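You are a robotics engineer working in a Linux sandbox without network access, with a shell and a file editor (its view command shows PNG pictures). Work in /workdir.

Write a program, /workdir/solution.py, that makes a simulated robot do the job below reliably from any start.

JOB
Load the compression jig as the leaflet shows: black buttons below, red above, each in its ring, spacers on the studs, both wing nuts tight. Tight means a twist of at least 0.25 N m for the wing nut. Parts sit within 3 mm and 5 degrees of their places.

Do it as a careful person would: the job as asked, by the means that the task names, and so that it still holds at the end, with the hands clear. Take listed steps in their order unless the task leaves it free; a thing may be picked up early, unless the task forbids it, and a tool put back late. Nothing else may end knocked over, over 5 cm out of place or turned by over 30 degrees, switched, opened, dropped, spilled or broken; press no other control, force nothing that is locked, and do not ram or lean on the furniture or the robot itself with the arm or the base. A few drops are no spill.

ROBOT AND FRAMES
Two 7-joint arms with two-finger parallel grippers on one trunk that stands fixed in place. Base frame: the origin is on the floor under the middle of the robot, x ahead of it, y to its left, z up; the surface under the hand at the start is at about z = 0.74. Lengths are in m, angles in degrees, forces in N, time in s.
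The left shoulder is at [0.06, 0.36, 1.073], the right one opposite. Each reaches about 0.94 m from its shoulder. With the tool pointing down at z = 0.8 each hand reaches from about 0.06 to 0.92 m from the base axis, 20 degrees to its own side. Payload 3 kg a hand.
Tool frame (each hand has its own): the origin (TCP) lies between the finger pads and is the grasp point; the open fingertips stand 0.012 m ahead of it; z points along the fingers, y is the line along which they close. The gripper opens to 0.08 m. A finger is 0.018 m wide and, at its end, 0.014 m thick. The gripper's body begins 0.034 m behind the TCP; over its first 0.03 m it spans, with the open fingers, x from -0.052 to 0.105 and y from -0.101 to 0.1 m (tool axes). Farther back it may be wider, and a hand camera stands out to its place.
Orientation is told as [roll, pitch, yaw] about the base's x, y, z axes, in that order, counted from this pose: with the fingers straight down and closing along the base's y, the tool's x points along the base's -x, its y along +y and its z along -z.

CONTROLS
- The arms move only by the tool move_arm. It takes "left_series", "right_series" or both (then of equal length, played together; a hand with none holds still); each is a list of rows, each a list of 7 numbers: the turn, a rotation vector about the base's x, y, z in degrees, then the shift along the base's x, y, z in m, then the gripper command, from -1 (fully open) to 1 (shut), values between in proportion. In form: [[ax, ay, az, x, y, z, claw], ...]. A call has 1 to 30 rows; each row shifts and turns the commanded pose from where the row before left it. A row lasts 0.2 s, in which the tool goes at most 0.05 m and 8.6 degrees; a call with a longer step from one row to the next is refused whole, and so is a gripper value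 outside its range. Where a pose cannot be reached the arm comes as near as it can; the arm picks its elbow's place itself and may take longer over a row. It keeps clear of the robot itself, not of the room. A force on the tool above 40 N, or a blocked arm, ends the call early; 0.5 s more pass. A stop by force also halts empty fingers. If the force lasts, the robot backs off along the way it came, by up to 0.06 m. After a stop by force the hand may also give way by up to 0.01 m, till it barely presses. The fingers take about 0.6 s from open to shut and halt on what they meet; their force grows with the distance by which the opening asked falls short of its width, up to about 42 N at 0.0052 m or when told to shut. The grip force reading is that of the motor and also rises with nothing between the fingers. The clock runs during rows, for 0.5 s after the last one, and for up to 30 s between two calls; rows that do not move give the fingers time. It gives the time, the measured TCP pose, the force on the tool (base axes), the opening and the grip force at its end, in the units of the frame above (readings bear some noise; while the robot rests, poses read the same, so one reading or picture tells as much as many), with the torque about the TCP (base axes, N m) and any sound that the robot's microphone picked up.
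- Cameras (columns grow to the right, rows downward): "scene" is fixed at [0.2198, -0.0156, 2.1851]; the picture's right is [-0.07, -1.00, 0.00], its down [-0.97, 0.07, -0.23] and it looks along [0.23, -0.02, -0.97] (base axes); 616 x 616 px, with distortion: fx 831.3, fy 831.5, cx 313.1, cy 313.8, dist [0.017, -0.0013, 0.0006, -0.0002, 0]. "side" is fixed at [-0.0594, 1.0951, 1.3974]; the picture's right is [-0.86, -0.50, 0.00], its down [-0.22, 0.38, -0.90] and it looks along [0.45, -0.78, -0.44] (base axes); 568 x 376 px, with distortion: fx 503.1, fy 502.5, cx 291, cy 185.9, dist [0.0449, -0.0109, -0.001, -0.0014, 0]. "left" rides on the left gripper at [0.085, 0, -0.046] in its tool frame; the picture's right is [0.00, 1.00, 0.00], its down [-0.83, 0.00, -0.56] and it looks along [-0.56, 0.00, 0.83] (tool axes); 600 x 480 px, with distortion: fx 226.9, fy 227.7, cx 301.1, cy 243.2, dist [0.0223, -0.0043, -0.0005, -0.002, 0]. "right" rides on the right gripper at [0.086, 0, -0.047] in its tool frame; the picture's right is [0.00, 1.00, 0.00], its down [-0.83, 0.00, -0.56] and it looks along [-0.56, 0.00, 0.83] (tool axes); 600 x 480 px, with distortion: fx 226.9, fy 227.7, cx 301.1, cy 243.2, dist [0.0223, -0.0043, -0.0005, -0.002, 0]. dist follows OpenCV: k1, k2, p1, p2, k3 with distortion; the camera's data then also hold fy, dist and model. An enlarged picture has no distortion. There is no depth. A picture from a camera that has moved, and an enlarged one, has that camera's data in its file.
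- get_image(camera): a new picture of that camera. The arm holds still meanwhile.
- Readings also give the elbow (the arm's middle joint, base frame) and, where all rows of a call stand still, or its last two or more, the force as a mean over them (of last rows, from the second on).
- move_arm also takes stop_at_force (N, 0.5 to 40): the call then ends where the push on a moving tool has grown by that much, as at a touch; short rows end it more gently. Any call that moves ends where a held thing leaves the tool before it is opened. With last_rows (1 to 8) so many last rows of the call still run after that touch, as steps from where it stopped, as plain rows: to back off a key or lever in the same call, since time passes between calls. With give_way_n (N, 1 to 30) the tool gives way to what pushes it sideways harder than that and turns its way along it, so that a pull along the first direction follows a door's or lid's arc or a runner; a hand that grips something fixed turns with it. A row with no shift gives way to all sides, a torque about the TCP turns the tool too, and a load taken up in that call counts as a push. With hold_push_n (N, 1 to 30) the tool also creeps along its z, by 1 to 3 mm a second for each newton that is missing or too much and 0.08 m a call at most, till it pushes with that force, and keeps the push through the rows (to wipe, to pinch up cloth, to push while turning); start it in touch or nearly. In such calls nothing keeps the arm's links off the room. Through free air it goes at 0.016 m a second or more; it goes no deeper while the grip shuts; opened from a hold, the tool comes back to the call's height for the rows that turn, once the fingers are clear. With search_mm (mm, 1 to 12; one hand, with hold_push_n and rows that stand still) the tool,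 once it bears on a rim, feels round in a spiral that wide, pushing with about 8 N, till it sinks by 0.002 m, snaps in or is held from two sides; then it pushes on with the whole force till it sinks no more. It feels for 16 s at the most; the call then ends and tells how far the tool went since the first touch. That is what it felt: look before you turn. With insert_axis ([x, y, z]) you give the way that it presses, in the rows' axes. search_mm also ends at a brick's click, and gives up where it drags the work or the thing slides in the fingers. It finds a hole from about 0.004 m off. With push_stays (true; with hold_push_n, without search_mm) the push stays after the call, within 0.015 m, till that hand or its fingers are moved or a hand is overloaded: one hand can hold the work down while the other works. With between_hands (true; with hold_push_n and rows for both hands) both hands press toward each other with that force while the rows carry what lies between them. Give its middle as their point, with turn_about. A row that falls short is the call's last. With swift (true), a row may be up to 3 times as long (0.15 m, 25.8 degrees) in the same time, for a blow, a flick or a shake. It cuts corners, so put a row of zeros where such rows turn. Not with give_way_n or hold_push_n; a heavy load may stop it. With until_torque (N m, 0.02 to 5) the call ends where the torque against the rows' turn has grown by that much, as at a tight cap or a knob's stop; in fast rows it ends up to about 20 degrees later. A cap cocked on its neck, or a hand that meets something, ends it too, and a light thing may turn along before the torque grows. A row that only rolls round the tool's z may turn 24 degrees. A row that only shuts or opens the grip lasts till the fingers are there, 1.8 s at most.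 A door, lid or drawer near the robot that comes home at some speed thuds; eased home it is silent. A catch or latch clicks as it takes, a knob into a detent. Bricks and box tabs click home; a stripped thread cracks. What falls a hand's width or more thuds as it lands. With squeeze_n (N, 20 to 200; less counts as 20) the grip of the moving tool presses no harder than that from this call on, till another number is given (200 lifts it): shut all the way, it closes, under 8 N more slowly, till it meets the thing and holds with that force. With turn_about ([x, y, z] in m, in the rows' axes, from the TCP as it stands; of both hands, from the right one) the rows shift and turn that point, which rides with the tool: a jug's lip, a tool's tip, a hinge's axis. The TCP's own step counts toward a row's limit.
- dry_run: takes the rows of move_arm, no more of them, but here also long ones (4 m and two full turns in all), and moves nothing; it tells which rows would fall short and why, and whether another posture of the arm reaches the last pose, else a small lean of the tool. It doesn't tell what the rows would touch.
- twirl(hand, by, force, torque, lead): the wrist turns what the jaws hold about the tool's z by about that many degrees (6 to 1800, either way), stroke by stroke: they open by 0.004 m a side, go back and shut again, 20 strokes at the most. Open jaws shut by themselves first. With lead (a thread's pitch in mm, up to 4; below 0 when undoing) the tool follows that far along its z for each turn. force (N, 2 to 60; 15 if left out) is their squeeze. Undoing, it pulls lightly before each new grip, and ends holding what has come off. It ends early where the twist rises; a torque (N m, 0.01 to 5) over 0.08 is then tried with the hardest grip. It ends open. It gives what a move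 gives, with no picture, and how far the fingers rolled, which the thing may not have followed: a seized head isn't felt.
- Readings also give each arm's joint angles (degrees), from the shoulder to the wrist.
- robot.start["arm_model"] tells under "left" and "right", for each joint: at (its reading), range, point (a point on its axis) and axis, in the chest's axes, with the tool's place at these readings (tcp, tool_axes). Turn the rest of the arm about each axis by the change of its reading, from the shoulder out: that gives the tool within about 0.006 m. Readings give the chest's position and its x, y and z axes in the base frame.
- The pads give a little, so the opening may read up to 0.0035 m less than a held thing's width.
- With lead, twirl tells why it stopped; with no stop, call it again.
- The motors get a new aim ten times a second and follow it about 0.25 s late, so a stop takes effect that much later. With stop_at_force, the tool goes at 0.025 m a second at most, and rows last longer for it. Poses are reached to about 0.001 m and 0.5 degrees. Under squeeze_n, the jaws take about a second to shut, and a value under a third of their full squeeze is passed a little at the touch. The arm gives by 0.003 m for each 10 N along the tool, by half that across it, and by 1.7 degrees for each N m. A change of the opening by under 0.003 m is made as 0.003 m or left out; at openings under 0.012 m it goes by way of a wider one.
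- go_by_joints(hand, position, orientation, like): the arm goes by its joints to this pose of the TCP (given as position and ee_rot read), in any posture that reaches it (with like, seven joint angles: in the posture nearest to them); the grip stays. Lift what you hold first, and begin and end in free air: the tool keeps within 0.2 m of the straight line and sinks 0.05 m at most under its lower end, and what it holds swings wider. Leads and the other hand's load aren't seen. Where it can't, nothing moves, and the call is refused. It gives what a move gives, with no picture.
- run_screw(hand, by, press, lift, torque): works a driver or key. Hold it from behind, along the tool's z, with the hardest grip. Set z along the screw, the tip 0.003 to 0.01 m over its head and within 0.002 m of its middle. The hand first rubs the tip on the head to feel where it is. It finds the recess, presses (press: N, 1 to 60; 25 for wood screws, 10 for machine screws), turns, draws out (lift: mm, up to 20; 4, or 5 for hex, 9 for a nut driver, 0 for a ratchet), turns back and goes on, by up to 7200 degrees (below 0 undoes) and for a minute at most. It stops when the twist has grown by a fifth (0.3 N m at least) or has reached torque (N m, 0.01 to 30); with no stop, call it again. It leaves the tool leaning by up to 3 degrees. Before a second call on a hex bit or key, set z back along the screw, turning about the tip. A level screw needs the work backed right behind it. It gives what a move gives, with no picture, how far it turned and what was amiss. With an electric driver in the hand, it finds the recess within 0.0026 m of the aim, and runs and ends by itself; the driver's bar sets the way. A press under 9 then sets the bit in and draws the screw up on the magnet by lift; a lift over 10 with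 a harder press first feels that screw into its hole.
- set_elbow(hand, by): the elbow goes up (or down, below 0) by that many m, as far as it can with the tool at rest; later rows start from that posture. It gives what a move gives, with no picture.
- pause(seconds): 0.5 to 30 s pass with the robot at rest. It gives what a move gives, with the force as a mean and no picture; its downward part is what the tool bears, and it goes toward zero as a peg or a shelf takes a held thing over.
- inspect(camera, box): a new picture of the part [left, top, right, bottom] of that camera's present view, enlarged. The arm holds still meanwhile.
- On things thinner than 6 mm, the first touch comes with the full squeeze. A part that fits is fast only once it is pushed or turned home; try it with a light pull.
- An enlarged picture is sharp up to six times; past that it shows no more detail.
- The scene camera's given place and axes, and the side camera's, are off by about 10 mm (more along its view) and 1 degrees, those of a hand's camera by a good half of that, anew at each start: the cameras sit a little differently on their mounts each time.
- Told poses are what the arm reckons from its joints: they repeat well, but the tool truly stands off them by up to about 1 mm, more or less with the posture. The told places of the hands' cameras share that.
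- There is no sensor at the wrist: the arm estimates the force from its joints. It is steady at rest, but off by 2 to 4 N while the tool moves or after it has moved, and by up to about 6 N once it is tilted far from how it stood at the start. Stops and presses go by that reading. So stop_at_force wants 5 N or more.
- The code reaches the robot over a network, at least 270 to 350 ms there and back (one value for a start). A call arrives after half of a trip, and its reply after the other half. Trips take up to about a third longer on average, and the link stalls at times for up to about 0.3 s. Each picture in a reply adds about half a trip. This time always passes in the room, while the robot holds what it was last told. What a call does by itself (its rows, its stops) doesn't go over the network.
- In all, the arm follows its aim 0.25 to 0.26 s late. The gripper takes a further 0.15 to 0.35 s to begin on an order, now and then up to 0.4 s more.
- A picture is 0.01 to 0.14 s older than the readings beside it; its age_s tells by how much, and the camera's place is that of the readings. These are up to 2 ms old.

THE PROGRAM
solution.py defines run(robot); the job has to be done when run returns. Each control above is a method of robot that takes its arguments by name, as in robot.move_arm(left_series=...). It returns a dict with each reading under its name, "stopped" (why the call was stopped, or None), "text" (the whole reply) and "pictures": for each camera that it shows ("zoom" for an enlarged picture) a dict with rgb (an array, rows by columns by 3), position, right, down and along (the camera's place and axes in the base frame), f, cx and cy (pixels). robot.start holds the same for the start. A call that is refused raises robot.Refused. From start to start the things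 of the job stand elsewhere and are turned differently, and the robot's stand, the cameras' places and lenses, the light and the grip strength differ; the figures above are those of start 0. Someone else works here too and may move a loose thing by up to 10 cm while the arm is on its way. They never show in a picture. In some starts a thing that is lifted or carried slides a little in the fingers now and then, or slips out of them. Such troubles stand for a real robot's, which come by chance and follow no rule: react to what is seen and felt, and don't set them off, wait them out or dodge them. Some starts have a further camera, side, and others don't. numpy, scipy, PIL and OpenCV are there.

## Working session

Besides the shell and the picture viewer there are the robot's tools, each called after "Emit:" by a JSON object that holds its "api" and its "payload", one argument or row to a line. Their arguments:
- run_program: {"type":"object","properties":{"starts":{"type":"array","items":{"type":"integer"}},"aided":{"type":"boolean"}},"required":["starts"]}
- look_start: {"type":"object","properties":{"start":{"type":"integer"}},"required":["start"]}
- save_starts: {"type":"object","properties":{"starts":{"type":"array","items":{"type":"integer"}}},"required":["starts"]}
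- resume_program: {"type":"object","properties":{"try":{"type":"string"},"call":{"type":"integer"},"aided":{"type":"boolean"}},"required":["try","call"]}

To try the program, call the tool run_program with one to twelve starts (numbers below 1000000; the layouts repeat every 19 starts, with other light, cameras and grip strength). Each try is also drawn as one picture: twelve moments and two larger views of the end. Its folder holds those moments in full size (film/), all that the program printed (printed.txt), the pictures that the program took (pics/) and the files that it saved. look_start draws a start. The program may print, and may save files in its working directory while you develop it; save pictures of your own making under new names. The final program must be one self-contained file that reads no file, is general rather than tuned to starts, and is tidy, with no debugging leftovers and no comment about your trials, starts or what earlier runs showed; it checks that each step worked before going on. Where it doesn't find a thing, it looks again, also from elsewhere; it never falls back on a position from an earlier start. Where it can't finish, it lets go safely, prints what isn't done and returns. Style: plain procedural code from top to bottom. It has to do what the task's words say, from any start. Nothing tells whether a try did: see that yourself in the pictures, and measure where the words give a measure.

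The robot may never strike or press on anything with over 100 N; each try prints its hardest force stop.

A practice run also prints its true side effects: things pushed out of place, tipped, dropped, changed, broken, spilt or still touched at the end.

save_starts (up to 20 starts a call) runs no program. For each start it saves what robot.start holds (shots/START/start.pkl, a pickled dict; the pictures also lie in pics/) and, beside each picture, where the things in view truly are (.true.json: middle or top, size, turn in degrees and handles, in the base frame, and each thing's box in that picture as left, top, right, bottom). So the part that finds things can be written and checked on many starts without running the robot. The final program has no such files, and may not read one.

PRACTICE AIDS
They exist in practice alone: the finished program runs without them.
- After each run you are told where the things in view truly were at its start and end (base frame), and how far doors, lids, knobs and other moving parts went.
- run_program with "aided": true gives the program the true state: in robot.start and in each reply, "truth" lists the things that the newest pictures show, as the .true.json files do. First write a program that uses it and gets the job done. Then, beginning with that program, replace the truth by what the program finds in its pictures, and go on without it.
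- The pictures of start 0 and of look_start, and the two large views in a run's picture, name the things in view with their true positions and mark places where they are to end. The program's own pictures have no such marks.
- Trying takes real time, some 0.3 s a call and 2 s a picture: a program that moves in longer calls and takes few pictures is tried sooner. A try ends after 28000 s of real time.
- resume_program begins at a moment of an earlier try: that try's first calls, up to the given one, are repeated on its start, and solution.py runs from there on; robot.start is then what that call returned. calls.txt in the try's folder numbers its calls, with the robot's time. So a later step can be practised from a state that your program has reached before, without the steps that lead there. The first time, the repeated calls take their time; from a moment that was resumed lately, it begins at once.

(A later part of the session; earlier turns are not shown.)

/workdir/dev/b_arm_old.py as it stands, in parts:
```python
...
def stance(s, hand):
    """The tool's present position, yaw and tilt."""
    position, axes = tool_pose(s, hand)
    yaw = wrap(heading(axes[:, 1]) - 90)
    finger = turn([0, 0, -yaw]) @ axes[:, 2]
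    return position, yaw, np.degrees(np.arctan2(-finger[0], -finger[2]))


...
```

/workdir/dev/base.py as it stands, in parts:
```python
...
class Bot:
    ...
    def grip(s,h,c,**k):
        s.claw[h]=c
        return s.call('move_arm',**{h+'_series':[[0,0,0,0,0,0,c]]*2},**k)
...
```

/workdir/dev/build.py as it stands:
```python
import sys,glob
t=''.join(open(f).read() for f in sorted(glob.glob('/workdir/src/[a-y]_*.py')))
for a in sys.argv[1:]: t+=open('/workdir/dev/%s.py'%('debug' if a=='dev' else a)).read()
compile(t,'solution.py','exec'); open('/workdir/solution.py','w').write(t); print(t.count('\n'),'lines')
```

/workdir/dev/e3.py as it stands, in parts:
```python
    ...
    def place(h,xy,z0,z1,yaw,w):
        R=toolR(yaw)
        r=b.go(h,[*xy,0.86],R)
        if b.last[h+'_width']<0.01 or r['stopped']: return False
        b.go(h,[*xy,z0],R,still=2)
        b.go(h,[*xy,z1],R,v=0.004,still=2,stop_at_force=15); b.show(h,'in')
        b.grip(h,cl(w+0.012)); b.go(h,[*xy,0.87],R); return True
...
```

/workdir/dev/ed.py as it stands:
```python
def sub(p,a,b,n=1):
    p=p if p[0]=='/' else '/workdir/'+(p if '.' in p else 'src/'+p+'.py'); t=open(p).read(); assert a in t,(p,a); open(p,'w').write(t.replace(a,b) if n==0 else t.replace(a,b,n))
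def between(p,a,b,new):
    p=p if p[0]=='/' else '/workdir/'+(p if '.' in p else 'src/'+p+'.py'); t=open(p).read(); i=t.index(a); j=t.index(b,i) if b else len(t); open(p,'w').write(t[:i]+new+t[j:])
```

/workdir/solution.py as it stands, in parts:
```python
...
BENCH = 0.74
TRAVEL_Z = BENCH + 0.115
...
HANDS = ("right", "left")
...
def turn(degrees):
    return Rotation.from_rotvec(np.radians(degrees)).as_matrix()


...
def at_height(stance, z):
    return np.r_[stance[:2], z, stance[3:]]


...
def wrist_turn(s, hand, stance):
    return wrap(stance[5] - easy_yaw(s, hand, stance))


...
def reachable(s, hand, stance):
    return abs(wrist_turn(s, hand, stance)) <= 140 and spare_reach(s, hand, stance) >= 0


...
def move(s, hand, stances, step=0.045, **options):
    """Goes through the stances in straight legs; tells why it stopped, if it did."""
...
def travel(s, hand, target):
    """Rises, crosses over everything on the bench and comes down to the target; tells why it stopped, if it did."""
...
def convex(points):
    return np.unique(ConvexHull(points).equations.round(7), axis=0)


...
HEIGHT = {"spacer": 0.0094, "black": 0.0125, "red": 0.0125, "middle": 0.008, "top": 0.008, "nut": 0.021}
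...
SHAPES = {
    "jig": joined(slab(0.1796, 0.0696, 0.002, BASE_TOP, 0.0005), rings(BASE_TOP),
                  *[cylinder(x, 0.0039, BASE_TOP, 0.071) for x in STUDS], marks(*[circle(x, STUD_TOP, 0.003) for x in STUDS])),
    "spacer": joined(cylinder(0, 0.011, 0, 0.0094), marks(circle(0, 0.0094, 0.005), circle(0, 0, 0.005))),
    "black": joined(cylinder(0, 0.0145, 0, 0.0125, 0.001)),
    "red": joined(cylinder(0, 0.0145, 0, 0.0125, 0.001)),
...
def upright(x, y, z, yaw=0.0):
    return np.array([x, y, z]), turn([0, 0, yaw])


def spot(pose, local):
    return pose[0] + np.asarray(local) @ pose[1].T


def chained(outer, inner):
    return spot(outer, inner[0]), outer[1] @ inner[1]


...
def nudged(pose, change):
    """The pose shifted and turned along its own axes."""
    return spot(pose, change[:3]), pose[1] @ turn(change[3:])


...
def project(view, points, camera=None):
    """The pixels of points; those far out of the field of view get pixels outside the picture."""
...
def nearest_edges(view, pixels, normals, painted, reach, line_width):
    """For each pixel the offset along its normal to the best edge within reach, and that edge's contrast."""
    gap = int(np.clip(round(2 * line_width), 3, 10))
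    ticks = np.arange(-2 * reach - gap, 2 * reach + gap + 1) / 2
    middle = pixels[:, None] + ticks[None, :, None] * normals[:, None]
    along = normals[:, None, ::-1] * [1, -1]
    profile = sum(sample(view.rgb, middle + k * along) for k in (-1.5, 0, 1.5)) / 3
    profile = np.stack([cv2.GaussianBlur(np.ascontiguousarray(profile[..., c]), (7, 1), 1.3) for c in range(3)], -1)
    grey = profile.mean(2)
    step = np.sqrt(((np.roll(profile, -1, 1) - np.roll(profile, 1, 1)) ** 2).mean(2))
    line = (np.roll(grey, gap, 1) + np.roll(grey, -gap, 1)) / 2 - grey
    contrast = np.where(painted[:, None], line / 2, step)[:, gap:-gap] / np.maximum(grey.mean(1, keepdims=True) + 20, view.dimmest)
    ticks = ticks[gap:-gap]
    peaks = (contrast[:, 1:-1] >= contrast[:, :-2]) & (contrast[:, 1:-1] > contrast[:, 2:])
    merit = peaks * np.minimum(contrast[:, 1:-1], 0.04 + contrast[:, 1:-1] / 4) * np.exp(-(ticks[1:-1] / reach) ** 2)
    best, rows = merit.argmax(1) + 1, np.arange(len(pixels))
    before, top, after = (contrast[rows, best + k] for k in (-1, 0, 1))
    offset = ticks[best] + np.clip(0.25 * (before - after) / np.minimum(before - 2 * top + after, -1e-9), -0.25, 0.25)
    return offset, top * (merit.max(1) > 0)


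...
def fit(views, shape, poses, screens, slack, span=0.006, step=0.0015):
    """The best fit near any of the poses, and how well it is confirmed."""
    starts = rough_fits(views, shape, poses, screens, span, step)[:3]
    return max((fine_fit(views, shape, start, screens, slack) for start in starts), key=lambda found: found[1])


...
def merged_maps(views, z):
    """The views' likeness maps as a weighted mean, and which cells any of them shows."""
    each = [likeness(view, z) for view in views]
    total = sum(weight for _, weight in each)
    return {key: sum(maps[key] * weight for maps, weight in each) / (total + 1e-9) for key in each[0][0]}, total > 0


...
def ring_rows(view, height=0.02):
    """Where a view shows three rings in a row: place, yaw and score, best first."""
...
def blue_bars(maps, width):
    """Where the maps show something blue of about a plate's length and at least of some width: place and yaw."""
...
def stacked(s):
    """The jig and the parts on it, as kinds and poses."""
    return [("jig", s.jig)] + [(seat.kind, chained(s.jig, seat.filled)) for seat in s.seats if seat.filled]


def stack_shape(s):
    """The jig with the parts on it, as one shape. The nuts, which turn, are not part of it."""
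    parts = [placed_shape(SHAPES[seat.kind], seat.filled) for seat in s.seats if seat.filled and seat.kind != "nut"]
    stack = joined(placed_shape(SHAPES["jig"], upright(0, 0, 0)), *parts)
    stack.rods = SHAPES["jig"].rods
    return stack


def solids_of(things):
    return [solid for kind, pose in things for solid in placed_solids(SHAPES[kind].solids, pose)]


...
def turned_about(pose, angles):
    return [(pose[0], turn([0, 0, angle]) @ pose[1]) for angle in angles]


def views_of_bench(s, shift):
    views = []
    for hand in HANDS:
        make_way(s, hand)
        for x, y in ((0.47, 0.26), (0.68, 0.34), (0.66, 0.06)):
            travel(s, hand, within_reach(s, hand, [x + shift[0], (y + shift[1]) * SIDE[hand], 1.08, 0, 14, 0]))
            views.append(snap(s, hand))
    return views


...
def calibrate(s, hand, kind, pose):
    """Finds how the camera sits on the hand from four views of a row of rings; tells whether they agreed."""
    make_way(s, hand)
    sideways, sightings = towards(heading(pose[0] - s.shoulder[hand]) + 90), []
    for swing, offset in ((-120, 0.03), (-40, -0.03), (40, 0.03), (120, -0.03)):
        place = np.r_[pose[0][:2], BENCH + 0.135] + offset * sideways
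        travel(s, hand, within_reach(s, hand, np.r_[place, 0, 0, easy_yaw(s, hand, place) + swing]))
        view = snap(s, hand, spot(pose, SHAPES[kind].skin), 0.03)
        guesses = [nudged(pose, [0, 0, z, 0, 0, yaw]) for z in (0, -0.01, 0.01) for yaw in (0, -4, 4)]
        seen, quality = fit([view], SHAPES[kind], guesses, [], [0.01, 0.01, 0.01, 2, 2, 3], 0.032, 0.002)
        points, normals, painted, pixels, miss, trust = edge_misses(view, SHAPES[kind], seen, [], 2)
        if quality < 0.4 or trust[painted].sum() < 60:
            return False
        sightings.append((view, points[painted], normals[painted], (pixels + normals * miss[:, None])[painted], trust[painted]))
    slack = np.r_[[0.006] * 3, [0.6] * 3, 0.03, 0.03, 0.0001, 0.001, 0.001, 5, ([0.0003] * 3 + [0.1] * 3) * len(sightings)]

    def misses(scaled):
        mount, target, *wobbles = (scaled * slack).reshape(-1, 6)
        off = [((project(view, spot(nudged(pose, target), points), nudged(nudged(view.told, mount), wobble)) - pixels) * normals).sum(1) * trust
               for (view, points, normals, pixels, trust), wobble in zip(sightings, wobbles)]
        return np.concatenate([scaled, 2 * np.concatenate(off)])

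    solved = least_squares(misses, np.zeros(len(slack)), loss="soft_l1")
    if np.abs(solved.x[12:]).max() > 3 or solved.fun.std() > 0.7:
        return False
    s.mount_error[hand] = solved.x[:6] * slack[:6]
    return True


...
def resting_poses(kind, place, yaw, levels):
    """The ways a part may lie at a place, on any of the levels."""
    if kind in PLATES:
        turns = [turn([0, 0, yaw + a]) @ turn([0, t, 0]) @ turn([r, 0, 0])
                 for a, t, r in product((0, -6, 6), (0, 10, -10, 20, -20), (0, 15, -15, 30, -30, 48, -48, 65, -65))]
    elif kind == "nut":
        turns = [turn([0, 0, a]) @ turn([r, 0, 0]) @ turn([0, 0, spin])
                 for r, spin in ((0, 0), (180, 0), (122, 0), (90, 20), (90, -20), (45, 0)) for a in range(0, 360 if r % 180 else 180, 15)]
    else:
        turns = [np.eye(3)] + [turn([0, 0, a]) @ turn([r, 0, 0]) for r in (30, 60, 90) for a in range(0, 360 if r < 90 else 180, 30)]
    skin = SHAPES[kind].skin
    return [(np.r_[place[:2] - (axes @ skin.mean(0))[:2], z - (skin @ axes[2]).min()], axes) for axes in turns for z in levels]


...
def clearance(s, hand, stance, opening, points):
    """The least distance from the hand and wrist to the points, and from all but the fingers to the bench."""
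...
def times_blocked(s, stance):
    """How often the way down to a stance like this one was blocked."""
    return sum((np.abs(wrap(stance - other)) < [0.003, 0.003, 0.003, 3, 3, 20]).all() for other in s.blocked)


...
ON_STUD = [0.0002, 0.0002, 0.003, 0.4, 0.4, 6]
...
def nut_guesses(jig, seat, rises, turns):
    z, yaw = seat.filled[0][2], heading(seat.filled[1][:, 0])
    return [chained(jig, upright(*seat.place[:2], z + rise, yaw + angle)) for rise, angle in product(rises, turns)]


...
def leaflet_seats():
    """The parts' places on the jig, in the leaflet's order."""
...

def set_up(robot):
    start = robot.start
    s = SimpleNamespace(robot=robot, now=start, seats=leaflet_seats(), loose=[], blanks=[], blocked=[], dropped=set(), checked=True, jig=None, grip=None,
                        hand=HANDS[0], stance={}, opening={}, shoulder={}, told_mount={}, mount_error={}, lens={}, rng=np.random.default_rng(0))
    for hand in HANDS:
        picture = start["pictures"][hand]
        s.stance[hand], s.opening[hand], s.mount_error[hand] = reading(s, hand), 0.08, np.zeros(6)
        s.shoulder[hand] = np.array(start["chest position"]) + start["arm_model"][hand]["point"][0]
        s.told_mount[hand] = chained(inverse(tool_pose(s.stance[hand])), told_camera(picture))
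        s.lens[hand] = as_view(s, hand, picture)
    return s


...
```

```bash
cd /workdir && awk 'length>140{print FILENAME":"FNR": "length}' src/*.py | wc -l; awk 'length>140{print FILENAME":"FNR": "$0}' src/*.py
```

```text
14
src/c_shapes.py:31:     return SimpleNamespace(edges=rims, rods=[(x, radius, low + bevel, high - bevel)], solids=[convex(np.vstack([rim[::2, :3] for rim in rims]))], skin=skin)
src/f_look.py:98:         off = [((project(view, spot(nudged(pose, target), points), nudged(nudged(view.told, mount), wobble)) - pixels) * normals).sum(1) * trust
src/f_look.py:172:             guesses += blue_bars(merged_maps(near, BENCH + z)[0], 0.02) if kind == "top" else [row[:2] for view in near for row in ring_rows(view, z)[:2]]
src/f_look.py:316:     screens = solids_of([("jig", s.jig)] + [(other.kind, chained(s.jig, other.filled)) for other in s.seats if other.filled and other is not seat])
src/g_handle.py:182:         cost = tilt / 20 + 30 * np.linalg.norm(offset) + (40 if uphill else 4) * ahead + abs(wrist_turn(s, hand, stance)) / 200 + 5 * times_blocked(s, stance)
src/g_handle.py:194:         if not travel(s, hand, at_height(stance, stance[2] + 0.02)) and move(s, hand, [at_height(stance, stance[2] - 0.008)], step=0.001, stop_at_force=6):
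src/g_handle.py:244:     if travel(s, hand, at_height(grip.stance, z + 0.025)) or move(s, hand, [at_height(grip.stance, z + 0.003 * grip.by_wings)], stop_at_force=10):
src/g_handle.py:322:     jig, jig_quality = fit([view], stack_shape(s), [s.jig], solids_of([(seat.kind, button)]), [0.002, 0.002, 0.0002, 0.1, 0.1, 0.5], 0.002, 0.0005)
src/h_nuts.py:56:         pose, quality = fit([view], SHAPES["nut"], nut_guesses(s.jig, seat, (0, -0.002, 0.002), range(0, 180, 10)), screens, ON_STUD, 0, 0.001)
src/h_nuts.py:97:         if reachable(s, hand, stance) and reachable(s, hand, at_height(stance, TRAVEL_Z)) and clearance(s, hand, stance, 0.0, points) > 0.01:
src/h_nuts.py:108:         jig, quality = fit([view], SHAPES["jig"], turned_about(s.jig, (0, -3, 3)), solids_of(stacked(s)[1:]), [0.003, 0.003, 0.001, 0.3, 0.3, 2])
src/h_nuts.py:109:         found = [fit([view], SHAPES["top"], [chained(jig, upright(0, 0, nuts[0].place[2] - HEIGHT["top"]))], [], [0.001, 0.001, 0.0005, 0.2, 0.2, 1], 0, 0.001)]
src/i_run.py:17:     s = SimpleNamespace(robot=robot, now=start, seats=leaflet_seats(), loose=[], blanks=[], blocked=[], dropped=set(), checked=True, jig=None, grip=None,
src/i_run.py:18:                         hand=HANDS[0], stance={}, opening={}, shoulder={}, told_mount={}, mount_error={}, lens={}, rng=np.random.default_rng(0))
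```

```bash
cd /workdir && python3 - <<'E'
import sys; sys.path.insert(0,'dev')
from ed import *
sub('c_shapes','''    return SimpleNamespace(edges=rims, rods=[(x, radius, low + bevel, high - bevel)], solids=[convex(np.vstack([rim[::2, :3] for rim in rims]))], skin=skin)''',
'''    solid = convex(np.vstack([rim[::2, :3] for rim in rims]))
    return SimpleNamespace(edges=rims, rods=[(x, radius, low + bevel, high - bevel)], solids=[solid], skin=skin)''')
sub('d_fit','    peaks = (contrast','    crests = (contrast'); sub('d_fit','merit = peaks *','merit = crests *')
sub('f_look','sideways, sightings = towards','sideways, looks = towards'); sub('f_look','sightings.append((view','looks.append((view'); sub('f_look','* len(sightings)]','* len(looks)]')
sub('f_look','''        off = [((project(view, spot(nudged(pose, target), points), nudged(nudged(view.told, mount), wobble)) - pixels) * normals).sum(1) * trust
               for (view, points, normals, pixels, trust), wobble in zip(sightings, wobbles)]
        return np.concatenate([scaled, 2 * np.concatenate(off)])''','''        offsets = [scaled]
        for (view, points, normals, pixels, trust), wobble in zip(looks, wobbles):
            expected = project(view, spot(nudged(pose, target), points), nudged(nudged(view.told, mount), wobble))
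            offsets.append(2 * ((expected - pixels) * normals).sum(1) * trust)
        return np.concatenate(offsets)''')
sub('f_look','turn([0, 0, spin])','turn([0, 0, twist])'); sub('f_look','for r, spin in','for r, twist in')
sub('f_look','''            guesses += blue_bars(merged_maps(near, BENCH + z)[0], 0.02) if kind == "top" else [row[:2] for view in near for row in ring_rows(view, z)[:2]]''',
'''            if kind == "top":
                guesses += blue_bars(merged_maps(near, BENCH + z)[0], 0.02)
            else:
                guesses += [row[:2] for view in near for row in ring_rows(view, z)[:2]]''')
sub('f_look','''    screens = solids_of([("jig", s.jig)] + [(other.kind, chained(s.jig, other.filled)) for other in s.seats if other.filled and other is not seat])''',
'''    rest = [(other.kind, chained(s.jig, other.filled)) for other in s.seats if other.filled and other is not seat]
    screens = solids_of([("jig", s.jig)] + rest)''')
sub('g_handle','''        cost = tilt / 20 + 30 * np.linalg.norm(offset) + (40 if uphill else 4) * ahead + abs(wrist_turn(s, hand, stance)) / 200 + 5 * times_blocked(s, stance)''',
'''        cost = (tilt / 20 + 30 * np.linalg.norm(offset) + (40 if uphill else 4) * ahead
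                + abs(wrist_turn(s, hand, stance)) / 200 + 5 * times_blocked(s, stance))''')
sub('g_handle','''        if not travel(s, hand, at_height(stance, stance[2] + 0.02)) and move(s, hand, [at_height(stance, stance[2] - 0.008)], step=0.001, stop_at_force=6):''',
'''        above, below = at_height(stance, stance[2] + 0.02), at_height(stance, stance[2] - 0.008)
        if not travel(s, hand, above) and move(s, hand, [below], step=0.001, stop_at_force=6):''')
sub('g_handle','''    if travel(s, hand, at_height(grip.stance, z + 0.025)) or move(s, hand, [at_height(grip.stance, z + 0.003 * grip.by_wings)], stop_at_force=10):''',
'''    above, low = at_height(grip.stance, z + 0.025), at_height(grip.stance, z + 0.003 * grip.by_wings)
    if travel(s, hand, above) or move(s, hand, [low], stop_at_force=10):''')
sub('g_handle','''    jig, jig_quality = fit([view], stack_shape(s), [s.jig], solids_of([(seat.kind, button)]), [0.002, 0.002, 0.0002, 0.1, 0.1, 0.5], 0.002, 0.0005)''',
'''    slack = [0.002, 0.002, 0.0002, 0.1, 0.1, 0.5]
    jig, jig_quality = fit([view], stack_shape(s), [s.jig], solids_of([(seat.kind, button)]), slack, 0.002, 0.0005)''')
sub('h_nuts','''        pose, quality = fit([view], SHAPES["nut"], nut_guesses(s.jig, seat, (0, -0.002, 0.002), range(0, 180, 10)), screens, ON_STUD, 0, 0.001)''',
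'''        guesses = nut_guesses(s.jig, seat, (0, -0.002, 0.002), range(0, 180, 10))
        pose, quality = fit([view], SHAPES["nut"], guesses, screens, ON_STUD, 0, 0.001)''')
sub('h_nuts','''        if reachable(s, hand, stance) and reachable(s, hand, at_height(stance, TRAVEL_Z)) and clearance(s, hand, stance, 0.0, points) > 0.01:''',
'''        in_reach = reachable(s, hand, stance) and reachable(s, hand, at_height(stance, TRAVEL_Z))
        if in_reach and clearance(s, hand, stance, 0.0, points) > 0.01:''')
sub('h_nuts','''        jig, quality = fit([view], SHAPES["jig"], turned_about(s.jig, (0, -3, 3)), solids_of(stacked(s)[1:]), [0.003, 0.003, 0.001, 0.3, 0.3, 2])
        found = [fit([view], SHAPES["top"], [chained(jig, upright(0, 0, nuts[0].place[2] - HEIGHT["top"]))], [], [0.001, 0.001, 0.0005, 0.2, 0.2, 1], 0, 0.001)]''',
'''        guesses = turned_about(s.jig, (0, -3, 3))
        jig, quality = fit([view], SHAPES["jig"], guesses, solids_of(stacked(s)[1:]), [0.003, 0.003, 0.001, 0.3, 0.3, 2])
        plate = chained(jig, upright(0, 0, nuts[0].place[2] - HEIGHT["top"]))
        found = [fit([view], SHAPES["top"], [plate], [], [0.001, 0.001, 0.0005, 0.2, 0.2, 1], 0, 0.001)]''')
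between('i_run','    s = SimpleNamespace(robot=robot','    for hand in HANDS:\n        picture','''    s = SimpleNamespace(robot=robot, now=start, rng=np.random.default_rng(0),
                        hand=HANDS[0], grip=None, stance={}, opening={}, shoulder={}, told_mount={}, mount_error={}, lens={},
                        jig=None, seats=leaflet_seats(), checked=True, loose=[], dropped=set(), blanks=[], blocked=[])
''')
sub('i_run','def set_up(robot):\n','''def set_up(robot):
    """The state that all steps share. Of the work it holds the jig's pose, its seats, whether the stack is checked,
    the loose parts, the kinds that have been dropped, the sightings that came to nothing and the stances that were blocked."""
''')
E
python3 dev/build.py; awk 'length>140' solution.py | wc -l; grep -n "open(\|truth\|print(" solution.py; cp -r src src_bak_ctx9a
```

```text
1574 lines
0
1557:    print(f"Not done: {trouble}. Parts not in place: {', '.join(missing) or 'none'}. The wing nuts are not tight.")
1570:        print("The jig is loaded and both wing nuts are tight.")
```

Emit:
{"api": "run_program", "payload": {
  "starts": [100,101,102,103,104,105,106,107,108,109]
}}

```text
start 100: the program ran to its end; ended at 1015 s after 488 calls; force stops 0; side effects: none; picture: runs/038_start100/film.png
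truly, at the start (base frame, m): compression jig middle [0.567, 0.012, 0.776], turned -85.0 degrees; spacer ring middle [0.573, 0.381, 0.745], turned 123.0 degrees; spacer ring middle [0.658, 0.051, 0.745], turned 43.0 degrees; rubber button middle [0.675, -0.018, 0.746], turned 15.0 degrees; rubber button middle [0.72, -0.267, 0.746], turned -166.0 degrees; rubber button middle [0.681, -0.143, 0.746], turned -29.0 degrees; middle plate middle [0.708, 0.231, 0.758], turned -105.0 degrees; spacer ring middle [0.787, 0.346, 0.745], turned -51.0 degrees; spacer ring middle [0.58, 0.331, 0.745], turned -43.0 degrees; rubber button middle [0.731, 0.014, 0.746], turned -114.0 degrees; rubber button middle [0.738, -0.199, 0.746], turned -104.0 degrees; rubber button middle [0.659, -0.228, 0.746], turned -133.0 degrees; top plate middle [0.786, 0.211, 0.758], turned -105.0 degrees; wing nut middle [0.848, -0.131, 0.75], turned -153.0 degrees; wing nut middle [0.477, -0.161, 0.75], turned 51.0 degrees; plate rest middle [0.747, 0.221, 0.747], turned -105.0 degrees
truly, at the end (base frame, m): compression jig middle [0.561, 0.01, 0.776], turned -82.0 degrees; spacer ring middle [0.57, -0.056, 0.783], turned 85.0 degrees; spacer ring middle [0.57, -0.056, 0.763], turned 20.0 degrees; rubber button middle [0.562, 0.009, 0.764], turned 67.0 degrees; rubber button middle [0.557, 0.045, 0.764], turned -173.0 degrees; rubber button middle [0.565, -0.024, 0.764], turned -22.0 degrees; middle plate middle [0.56, 0.01, 0.774], turned -82.0 degrees; spacer ring middle [0.552, 0.076, 0.783], turned -72.0 degrees; spacer ring middle [0.553, 0.077, 0.763], turned -67.0 degrees; rubber button middle [0.561, 0.009, 0.784], turned -121.0 degrees; rubber button middle [0.556, 0.045, 0.784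], turned -67.0 degrees; rubber button middle [0.565, -0.027, 0.784], turned -96.0 degrees; top plate middle [0.56, 0.009, 0.795], turned -82.0 degrees; wing nut middle [0.552, 0.076, 0.809], turned 175.0 degrees; wing nut middle [0.57, -0.056, 0.809], turned -95.0 degrees
The jig is loaded and both wing nuts are tight.

start 101: the program ran to its end; ended at 1183 s after 569 calls; force stops 0; side effects: none; picture: runs/038_start101/film.png
truly, at the start (base frame, m): compression jig middle [0.547, -0.058, 0.776], turned -77.0 degrees; spacer ring middle [0.726, 0.055, 0.745], turned 59.0 degrees; spacer ring middle [0.464, 0.053, 0.745], turned -180.0 degrees; rubber button middle [0.633, -0.167, 0.746], turned 6.0 degrees; rubber button middle [0.624, -0.355, 0.746], turned -89.0 degrees; rubber button middle [0.354, -0.198, 0.746], turned -15.0 degrees; middle plate middle [0.552, 0.173, 0.758], turned -91.0 degrees; spacer ring middle [0.434, 0.261, 0.745], turned 40.0 degrees; spacer ring middle [0.759, 0.216, 0.745], turned 26.0 degrees; rubber button middle [0.444, -0.352, 0.746], turned -73.0 degrees; rubber button middle [0.481, -0.262, 0.746], turned -82.0 degrees; rubber button middle [0.577, -0.392, 0.746], turned 180.0 degrees; top plate middle [0.632, 0.172, 0.758], turned -91.0 degrees; wing nut middle [0.57, -0.331, 0.75], turned -137.0 degrees; wing nut middle [0.582, -0.249, 0.75], turned 91.0 degrees; plate rest middle [0.592, 0.172, 0.747], turned -91.0 degrees
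truly, at the end (base frame, m): compression jig middle [0.551, -0.058, 0.776], turned -82.0 degrees; spacer ring middle [0.542, 0.008, 0.763], turned 153.0 degrees; spacer ring middle [0.561, -0.124, 0.763], turned 172.0 degrees; rubber button middle [0.551, -0.058, 0.764], turned -31.0 degrees; rubber button middle [0.546, -0.023, 0.764], turned -6.0 degrees; rubber button middle [0.555, -0.091, 0.764], turned 8.0 degrees; middle plate middle [0.551, -0.058, 0.774], turned -83.0 degrees; spacer ring middle [0.542, 0.008, 0.783], turned 25.0 degrees; spacer ring middle [0.56, -0.124, 0.783], turned -12.0 degrees; rubber button middle [0.557, -0.093, 0.784], turned -21.0 degrees; rubber button middle [0.552, -0.059, 0.784], turned -59.0 degrees; rubber button middle [0.549, -0.022, 0.784], turned -144.0 degrees; top plate middle [0.552, -0.058, 0.794], turned -82.0 degrees; wing nut middle [0.542, 0.008, 0.809], turned 171.0 degrees; wing nut middle [0.56, -0.124, 0.809], turned 155.0 degrees
The jig is loaded and both wing nuts are tight.

start 102: the program ran to its end; ended at 1050 s after 521 calls; force stops 0; side effects: none; picture: runs/038_start102/film.png
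truly, at the start (base frame, m): compression jig middle [0.659, -0.129, 0.776], turned -136.0 degrees; spacer ring middle [0.865, 0.04, 0.745], turned -63.0 degrees; spacer ring middle [0.685, 0.0, 0.745], turned 37.0 degrees; rubber button middle [0.494, -0.446, 0.746], turned 87.0 degrees; rubber button middle [0.756, -0.293, 0.746], turned -157.0 degrees; rubber button middle [0.711, -0.361, 0.746], turned -137.0 degrees; middle plate middle [0.715, 0.128, 0.758], turned -89.0 degrees; spacer ring middle [0.623, 0.057, 0.745], turned 165.0 degrees; spacer ring middle [0.649, 0.138, 0.745], turned -94.0 degrees; rubber button middle [0.845, -0.224, 0.746], turned 76.0 degrees; rubber button middle [0.737, 0.004, 0.746], turned -110.0 degrees; rubber button middle [0.798, -0.024, 0.746], turned 156.0 degrees; top plate middle [0.795, 0.129, 0.758], turned -89.0 degrees; wing nut middle [0.529, -0.261, 0.75], turned 95.0 degrees; wing nut middle [0.701, -0.487, 0.75], turned 38.0 degrees; plate rest middle [0.755, 0.129, 0.747], turned -89.0 degrees
truly, at the end (base frame, m): compression jig middle [0.655, -0.129, 0.776], turned -135.0 degrees; spacer ring middle [0.702, -0.083, 0.783], turned -76.0 degrees; spacer ring middle [0.608, -0.177, 0.763], turned 51.0 degrees; rubber button middle [0.68, -0.105, 0.764], turned 117.0 degrees; rubber button middle [0.656, -0.129, 0.764], turned -157.0 degrees; rubber button middle [0.63, -0.153, 0.764], turned -123.0 degrees; middle plate middle [0.655, -0.129, 0.774], turned -135.0 degrees; spacer ring middle [0.702, -0.082, 0.763], turned 120.0 degrees; spacer ring middle [0.608, -0.177, 0.783], turned -170.0 degrees; rubber button middle [0.68, -0.103, 0.784], turned 76.0 degrees; rubber button middle [0.655, -0.13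, 0.784], turned -170.0 degrees; rubber button middle [0.631, -0.154, 0.784], turned 80.0 degrees; top plate middle [0.655, -0.13, 0.794], turned -135.0 degrees; wing nut middle [0.607, -0.177, 0.809], turned 104.0 degrees; wing nut middle [0.702, -0.082, 0.809], turned 25.0 degrees
The jig is loaded and both wing nuts are tight.

start 103: the program ran to its end; ended at 1062 s after 521 calls; force stops 0; side effects: none; picture: runs/038_start103/film.png
truly, at the start (base frame, m): compression jig middle [0.686, 0.068, 0.776], turned -61.0 degrees; spacer ring middle [0.519, 0.26, 0.745], turned 41.0 degrees; spacer ring middle [0.775, 0.274, 0.745], turned -72.0 degrees; rubber button middle [0.792, -0.095, 0.746], turned 78.0 degrees; rubber button middle [0.53, -0.025, 0.746], turned 35.0 degrees; rubber button middle [0.584, -0.067, 0.746], turned 94.0 degrees; middle plate middle [0.613, 0.265, 0.758], turned -90.0 degrees; spacer ring middle [0.652, 0.399, 0.745], turned -126.0 degrees; spacer ring middle [0.763, 0.354, 0.745], turned 77.0 degrees; rubber button middle [0.761, -0.199, 0.746], turned -144.0 degrees; rubber button middle [0.747, -0.323, 0.746], turned -114.0 degrees; rubber button middle [0.476, -0.163, 0.746], turned -83.0 degrees; top plate middle [0.693, 0.265, 0.758], turned -90.0 degrees; wing nut middle [0.528, -0.101, 0.75], turned -38.0 degrees; wing nut middle [0.676, -0.278, 0.75], turned 104.0 degrees; plate rest middle [0.653, 0.265, 0.747], turned -90.0 degrees
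truly, at the end (base frame, m): compression jig middle [0.68, 0.068, 0.776], turned -56.0 degrees; spacer ring middle [0.644, 0.124, 0.763], turned 45.0 degrees; spacer ring middle [0.718, 0.012, 0.763], turned -100.0 degrees; rubber button middle [0.701, 0.038, 0.764], turned 67.0 degrees; rubber button middle [0.661, 0.098, 0.764], turned 84.0 degrees; rubber button middle [0.681, 0.068, 0.764], turned 142.0 degrees; middle plate middle [0.68, 0.068, 0.774], turned -56.0 degrees; spacer ring middle [0.644, 0.123, 0.783], turned -136.0 degrees; spacer ring middle [0.717, 0.012, 0.783], turned 19.0 degrees; rubber button middle [0.681, 0.068, 0.784], turned -81.0 degrees; rubber button middle [0.661, 0.099, 0.784], turned -65.0 degrees; rubber button middle [0.7, 0.04, 0.784], turned -34.0 degrees; top plate middle [0.681, 0.068, 0.794], turned -56.0 degrees; wing nut middle [0.717, 0.012, 0.809], turned 95.0 degrees; wing nut middle [0.643, 0.124, 0.809], turned -35.0 degrees
The jig is loaded and both wing nuts are tight.

start 104: the program ran to its end; ended at 1062 s after 523 calls; force stops 0; side effects: none; picture: runs/038_start104/film.png
truly, at the start (base frame, m): compression jig middle [0.448, -0.281, 0.776], turned -29.0 degrees; spacer ring middle [0.373, -0.064, 0.745], turned 110.0 degrees; spacer ring middle [0.626, 0.36, 0.745], turned -21.0 degrees; rubber button middle [0.664, -0.239, 0.746], turned -9.0 degrees; rubber button middle [0.592, -0.226, 0.746], turned -33.0 degrees; rubber button middle [0.611, -0.332, 0.746], turned 154.0 degrees; middle plate middle [0.529, 0.157, 0.758], turned -97.0 degrees; spacer ring middle [0.453, 0.28, 0.745], turned 43.0 degrees; spacer ring middle [0.548, 0.279, 0.745], turned -100.0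 degrees; rubber button middle [0.699, 0.185, 0.746], turned 166.0 degrees; rubber button middle [0.518, -0.06, 0.746], turned 7.0 degrees; rubber button middle [0.677, -0.4, 0.746], turned 38.0 degrees; top plate middle [0.608, 0.147, 0.758], turned -97.0 degrees; wing nut middle [0.508, -0.454, 0.75], turned 169.0 degrees; wing nut middle [0.599, -0.166, 0.75], turned -22.0 degrees; plate rest middle [0.569, 0.152, 0.747], turned -97.0 degrees
truly, at the end (base frame, m): compression jig middle [0.445, -0.285, 0.776], turned -32.0 degrees; spacer ring middle [0.502, -0.32, 0.763], turned 65.0 degrees; spacer ring middle [0.388, -0.25, 0.783], turned -82.0 degrees; rubber button middle [0.414, -0.267, 0.764], turned -70.0 degrees; rubber button middle [0.445, -0.285, 0.764], turned -79.0 degrees; rubber button middle [0.474, -0.304, 0.764], turned 123.0 degrees; middle plate middle [0.445, -0.285, 0.774], turned 148.0 degrees; spacer ring middle [0.388, -0.25, 0.763], turned 87.0 degrees; spacer ring middle [0.501, -0.319, 0.783], turned -134.0 degrees; rubber button middle [0.415, -0.267, 0.784], turned 166.0 degrees; rubber button middle [0.446, -0.286, 0.784], turned 37.0 degrees; rubber button middle [0.475, -0.303, 0.784], turned -43.0 degrees; top plate middle [0.445, -0.285, 0.794], turned -31.0 degrees; wing nut middle [0.502, -0.32, 0.809], turned -48.0 degrees; wing nut middle [0.388, -0.25, 0.809], turned -23.0 degrees
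The jig is loaded and both wing nuts are tight.

start 105: the program ran to its end; ended at 980 s after 478 calls; force stops 0; side effects: none; picture: runs/038_start105/film.png
truly, at the start (base frame, m): compression jig middle [0.531, 0.015, 0.776], turned 8.0 degrees; spacer ring middle [0.378, 0.131, 0.745], turned -169.0 degrees; spacer ring middle [0.656, 0.479, 0.745], turned 71.0 degrees; rubber button middle [0.702, -0.332, 0.746], turned -48.0 degrees; rubber button middle [0.42, -0.177, 0.746], turned -47.0 degrees; rubber button middle [0.552, -0.13, 0.746], turned 168.0 degrees; middle plate middle [0.543, 0.189, 0.758], turned -81.0 degrees; spacer ring middle [0.488, 0.544, 0.745], turned 165.0 degrees; spacer ring middle [0.576, 0.361, 0.745], turned -11.0 degrees; rubber button middle [0.763, 0.226, 0.746], turned 71.0 degrees; rubber button middle [0.614, -0.256, 0.746], turned -51.0 degrees; rubber button middle [0.636, -0.091, 0.746], turned 68.0 degrees; top plate middle [0.622, 0.202, 0.758], turned -81.0 degrees; wing nut middle [0.734, -0.106, 0.75], turned 81.0 degrees; wing nut middle [0.639, -0.335, 0.75], turned -98.0 degrees; plate rest middle [0.582, 0.196, 0.747], turned -81.0 degrees
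truly, at the end (base frame, m): compression jig middle [0.53, 0.014, 0.776], turned 7.0 degrees; spacer ring middle [0.465, 0.006, 0.763], turned 123.0 degrees; spacer ring middle [0.465, 0.006, 0.783], turned -26.0 degrees; rubber button middle [0.565, 0.019, 0.764], turned -70.0 degrees; rubber button middle [0.496, 0.01, 0.764], turned -85.0 degrees; rubber button middle [0.531, 0.014, 0.764], turned -138.0 degrees; middle plate middle [0.53, 0.014, 0.774], turned -173.0 degrees; spacer ring middle [0.597, 0.023, 0.783], turned 143.0 degrees; spacer ring middle [0.597, 0.023, 0.763], turned -19.0 degrees; rubber button middle [0.566, 0.018, 0.784], turned 93.0 degrees; rubber button middle [0.497, 0.01, 0.784], turned -73.0 degrees; rubber button middle [0.53, 0.014, 0.784], turned 135.0 degrees; top plate middle [0.531, 0.014, 0.794], turned 8.0 degrees; wing nut middle [0.464, 0.006, 0.809], turned -84.0 degrees; wing nut middle [0.597, 0.023, 0.809], turned 85.0 degrees
The jig is loaded and both wing nuts are tight.

start 106: the program ran to its end; ended at 1162 s after 553 calls; force stops 0; side effects: none; picture: runs/038_start106/film.png
truly, at the start (base frame, m): compression jig middle [0.543, -0.199, 0.776], turned 57.0 degrees; spacer ring middle [0.678, -0.055, 0.745], turned 46.0 degrees; spacer ring middle [0.511, 0.314, 0.745], turned -89.0 degrees; rubber button middle [0.501, 0.037, 0.746], turned -156.0 degrees; rubber button middle [0.671, -0.275, 0.746], turned 56.0 degrees; rubber button middle [0.564, -0.347, 0.746], turned 103.0 degrees; middle plate middle [0.623, 0.088, 0.758], turned -71.0 degrees; spacer ring middle [0.45, 0.155, 0.745], turned 177.0 degrees; spacer ring middle [0.71, 0.269, 0.745], turned 165.0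 degrees; rubber button middle [0.731, -0.21, 0.746], turned 155.0 degrees; rubber button middle [0.703, -0.116, 0.746], turned 146.0 degrees; rubber button middle [0.616, -0.412, 0.746], turned -168.0 degrees; top plate middle [0.699, 0.115, 0.758], turned -71.0 degrees; wing nut middle [0.652, -0.214, 0.75], turned 120.0 degrees; wing nut middle [0.658, -0.321, 0.75], turned -3.0 degrees; plate rest middle [0.661, 0.101, 0.747], turned -71.0 degrees
truly, at the end (base frame, m): compression jig middle [0.542, -0.199, 0.776], turned 58.0 degrees; spacer ring middle [0.506, -0.256, 0.763], turned 29.0 degrees; spacer ring middle [0.577, -0.143, 0.783], turned -166.0 degrees; rubber button middle [0.56, -0.17, 0.764], turned 172.0 degrees; rubber button middle [0.543, -0.199, 0.764], turned 39.0 degrees; rubber button middle [0.523, -0.229, 0.764], turned 86.0 degrees; middle plate middle [0.543, -0.199, 0.774], turned -122.0 degrees; spacer ring middle [0.577, -0.143, 0.763], turned 131.0 degrees; spacer ring middle [0.506, -0.256, 0.783], turned 103.0 degrees; rubber button middle [0.56, -0.169, 0.784], turned -71.0 degrees; rubber button middle [0.541, -0.2, 0.784], turned 144.0 degrees; rubber button middle [0.523, -0.229, 0.784], turned -155.0 degrees; top plate middle [0.542, -0.199, 0.794], turned -121.0 degrees; wing nut middle [0.577, -0.143, 0.809], turned 90.0 degrees; wing nut middle [0.506, -0.256, 0.809], turned -145.0 degrees
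The jig is loaded and both wing nuts are tight.

start 107: the program ran to its end; ended at 1023 s after 506 calls; force stops 0; side effects: none; picture: runs/038_start107/film.png
truly, at the start (base frame, m): compression jig middle [0.553, -0.128, 0.776], turned 41.0 degrees; spacer ring middle [0.676, -0.111, 0.745], turned 26.0 degrees; spacer ring middle [0.667, 0.246, 0.745], turned 43.0 degrees; rubber button middle [0.599, -0.405, 0.746], turned -76.0 degrees; rubber button middle [0.676, -0.249, 0.746], turned 54.0 degrees; rubber button middle [0.747, -0.023, 0.746], turned 112.0 degrees; middle plate middle [0.661, 0.116, 0.758], turned -81.0 degrees; spacer ring middle [0.733, 0.371, 0.745], turned -2.0 degrees; spacer ring middle [0.509, -0.013, 0.745], turned 166.0 degrees; rubber button middle [0.766, -0.174, 0.746], turned -152.0 degrees; rubber button middle [0.704, -0.177, 0.746], turned -160.0 degrees; rubber button middle [0.718, -0.343, 0.746], turned 59.0 degrees; top plate middle [0.74, 0.129, 0.758], turned -81.0 degrees; wing nut middle [0.934, -0.423, 0.75], turned 64.0 degrees; wing nut middle [0.565, -0.253, 0.75], turned 164.0 degrees; plate rest middle [0.701, 0.123, 0.747], turned -81.0 degrees
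truly, at the end (base frame, m): compression jig middle [0.545, -0.124, 0.776], turned 34.0 degrees; spacer ring middle [0.6, -0.086, 0.763], turned 46.0 degrees; spacer ring middle [0.49, -0.162, 0.782], turned -10.0 degrees; rubber button middle [0.574, -0.104, 0.764], turned -86.0 degrees; rubber button middle [0.544, -0.123, 0.764], turned 29.0 degrees; rubber button middle [0.516, -0.144, 0.764], turned 71.0 degrees; middle plate middle [0.545, -0.125, 0.774], turned -145.0 degrees; spacer ring middle [0.599, -0.087, 0.783], turned -55.0 degrees; spacer ring middle [0.49, -0.162, 0.763], turned 109.0 degrees; rubber button middle [0.516, -0.145, 0.784], turned -147.0 degrees; rubber button middle [0.545, -0.126, 0.784], turned -139.0 degrees; rubber button middle [0.573, -0.105, 0.784], turned 79.0 degrees; top plate middle [0.545, -0.125, 0.794], turned -146.0 degrees; wing nut middle [0.6, -0.087, 0.809], turned -168.0 degrees; wing nut middle [0.489, -0.162, 0.809], turned -142.0 degrees
The jig is loaded and both wing nuts are tight.

start 108: the program ran to its end; ended at 966 s after 491 calls; force stops 0; side effects: none; picture: runs/038_start108/film.png
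truly, at the start (base frame, m): compression jig middle [0.4, 0.094, 0.776], turned 165.0 degrees; spacer ring middle [0.656, 0.435, 0.745], turned 42.0 degrees; spacer ring middle [0.44, 0.182, 0.745], turned -19.0 degrees; rubber button middle [0.302, -0.221, 0.746], turned -36.0 degrees; rubber button middle [0.588, 0.112, 0.746], turned 150.0 degrees; rubber button middle [0.559, -0.02, 0.746], turned 119.0 degrees; middle plate middle [0.565, 0.242, 0.758], turned -71.0 degrees; spacer ring middle [0.413, 0.284, 0.745], turned 48.0 degrees; spacer ring middle [0.483, 0.475, 0.745], turned -142.0 degrees; rubber button middle [0.542, 0.046, 0.746], turned -26.0 degrees; rubber button middle [0.479, -0.078, 0.746], turned 54.0 degrees; rubber button middle [0.526, -0.165, 0.746], turned -171.0 degrees; top plate middle [0.641, 0.267, 0.758], turned -71.0 degrees; wing nut middle [0.534, -0.253, 0.75], turned 175.0 degrees; wing nut middle [0.656, 0.036, 0.75], turned 157.0 degrees; plate rest middle [0.603, 0.255, 0.747], turned -71.0 degrees
truly, at the end (base frame, m): compression jig middle [0.397, 0.098, 0.776], turned 165.0 degrees; spacer ring middle [0.333, 0.115, 0.783], turned 3.0 degrees; spacer ring middle [0.462, 0.082, 0.763], turned 11.0 degrees; rubber button middle [0.364, 0.108, 0.764], turned 55.0 degrees; rubber button middle [0.398, 0.098, 0.764], turned -120.0 degrees; rubber button middle [0.431, 0.089, 0.764], turned -166.0 degrees; middle plate middle [0.398, 0.099, 0.774], turned -14.0 degrees; spacer ring middle [0.333, 0.116, 0.763], turned 48.0 degrees; spacer ring middle [0.462, 0.081, 0.783], turned 174.0 degrees; rubber button middle [0.399, 0.098, 0.784], turned -40.0 degrees; rubber button middle [0.433, 0.089, 0.784], turned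 130.0 degrees; rubber button middle [0.365, 0.108, 0.784], turned -96.0 degrees; top plate middle [0.398, 0.098, 0.794], turned -15.0 degrees; wing nut middle [0.333, 0.116, 0.809], turned -16.0 degrees; wing nut middle [0.462, 0.081, 0.809], turned -16.0 degrees
The jig is loaded and both wing nuts are tight.

start 109: the program ran to its end; ended at 1024 s after 502 calls; force stops 0; side effects: none; picture: runs/038_start109/film.png
truly, at the start (base frame, m): compression jig middle [0.609, -0.181, 0.776], turned -178.0 degrees; spacer ring middle [0.86, 0.183, 0.745], turned 82.0 degrees; spacer ring middle [0.758, -0.024, 0.745], turned -60.0 degrees; rubber button middle [0.601, -0.332, 0.746], turned -145.0 degrees; rubber button middle [0.736, -0.253, 0.746], turned -166.0 degrees; rubber button middle [0.857, -0.1, 0.746], turned 172.0 degrees; middle plate middle [0.652, 0.136, 0.758], turned -92.0 degrees; spacer ring middle [0.493, 0.124, 0.745], turned 44.0 degrees; spacer ring middle [0.807, 0.357, 0.745], turned 6.0 degrees; rubber button middle [0.836, 0.107, 0.746], turned -112.0 degrees; rubber button middle [0.67, -0.385, 0.746], turned 42.0 degrees; rubber button middle [0.693, -0.044, 0.746], turned -177.0 degrees; top plate middle [0.732, 0.134, 0.758], turned -92.0 degrees; wing nut middle [0.753, -0.307, 0.75], turned 157.0 degrees; wing nut middle [0.672, -0.313, 0.75], turned 61.0 degrees; plate rest middle [0.692, 0.135, 0.747], turned -92.0 degrees
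truly, at the end (base frame, m): compression jig middle [0.608, -0.181, 0.776], turned -179.0 degrees; spacer ring middle [0.541, -0.182, 0.783], turned -6.0 degrees; spacer ring middle [0.541, -0.181, 0.763], turned -103.0 degrees; rubber button middle [0.572, -0.182, 0.764], turned 172.0 degrees; rubber button middle [0.606, -0.182, 0.764], turned 134.0 degrees; rubber button middle [0.643, -0.181, 0.764], turned 99.0 degrees; middle plate middle [0.607, -0.181, 0.774], turned -180.0 degrees; spacer ring middle [0.674, -0.179, 0.763], turned -45.0 degrees; spacer ring middle [0.675, -0.18, 0.783], turned -129.0 degrees; rubber button middle [0.643, -0.181, 0.784], turned -127.0 degrees; rubber button middle [0.574, -0.182, 0.784], turned 13.0 degrees; rubber button middle [0.608, -0.182, 0.784], turned 154.0 degrees; top plate middle [0.607, -0.181, 0.794], turned -179.0 degrees; wing nut middle [0.675, -0.179, 0.809], turned 141.0 degrees; wing nut middle [0.541, -0.182, 0.809], turned 114.0 degrees
The jig is loaded and both wing nuts are tight.
```

```bash
cd /workdir && ls runs/038_start100 runs/038_start100/film | head -40; cat runs/038_start100/printed.txt | head; head -5 runs/038_start100/calls.txt; tail -12 runs/038_start100/calls.txt | cut -c1-250
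```

```text
runs/038_start100:
calls.txt
film
film.png
pics
printed.txt
solution.py

runs/038_start100/film:
00_0s.png
01_53s.png
02_85s.png
03_132s.png
04_190s.png
05_241s.png
06_333s.png
07_412s.png
08_579s.png
09_801s.png
10_891s.png
11_1015s.png
The jig is loaded and both wing nuts are tight.
1 2.6 s move_arm
2 4.2 s move_arm
3 4.6 s get_image
4 7.0 s move_arm
5 7.4 s get_image
477 993.3 s move_arm
478 994.8 s move_arm
479 997.9 s move_arm
480 999.6 s set_elbow
481 1000.0 s inspect
482 1001.8 s move_arm
483 1004.1 s move_arm
484 1005.9 s move_arm
485 1008.0 s move_arm
486 1009.6 s move_arm
487 1011.1 s move_arm
488 1015.3 s move_arm
```

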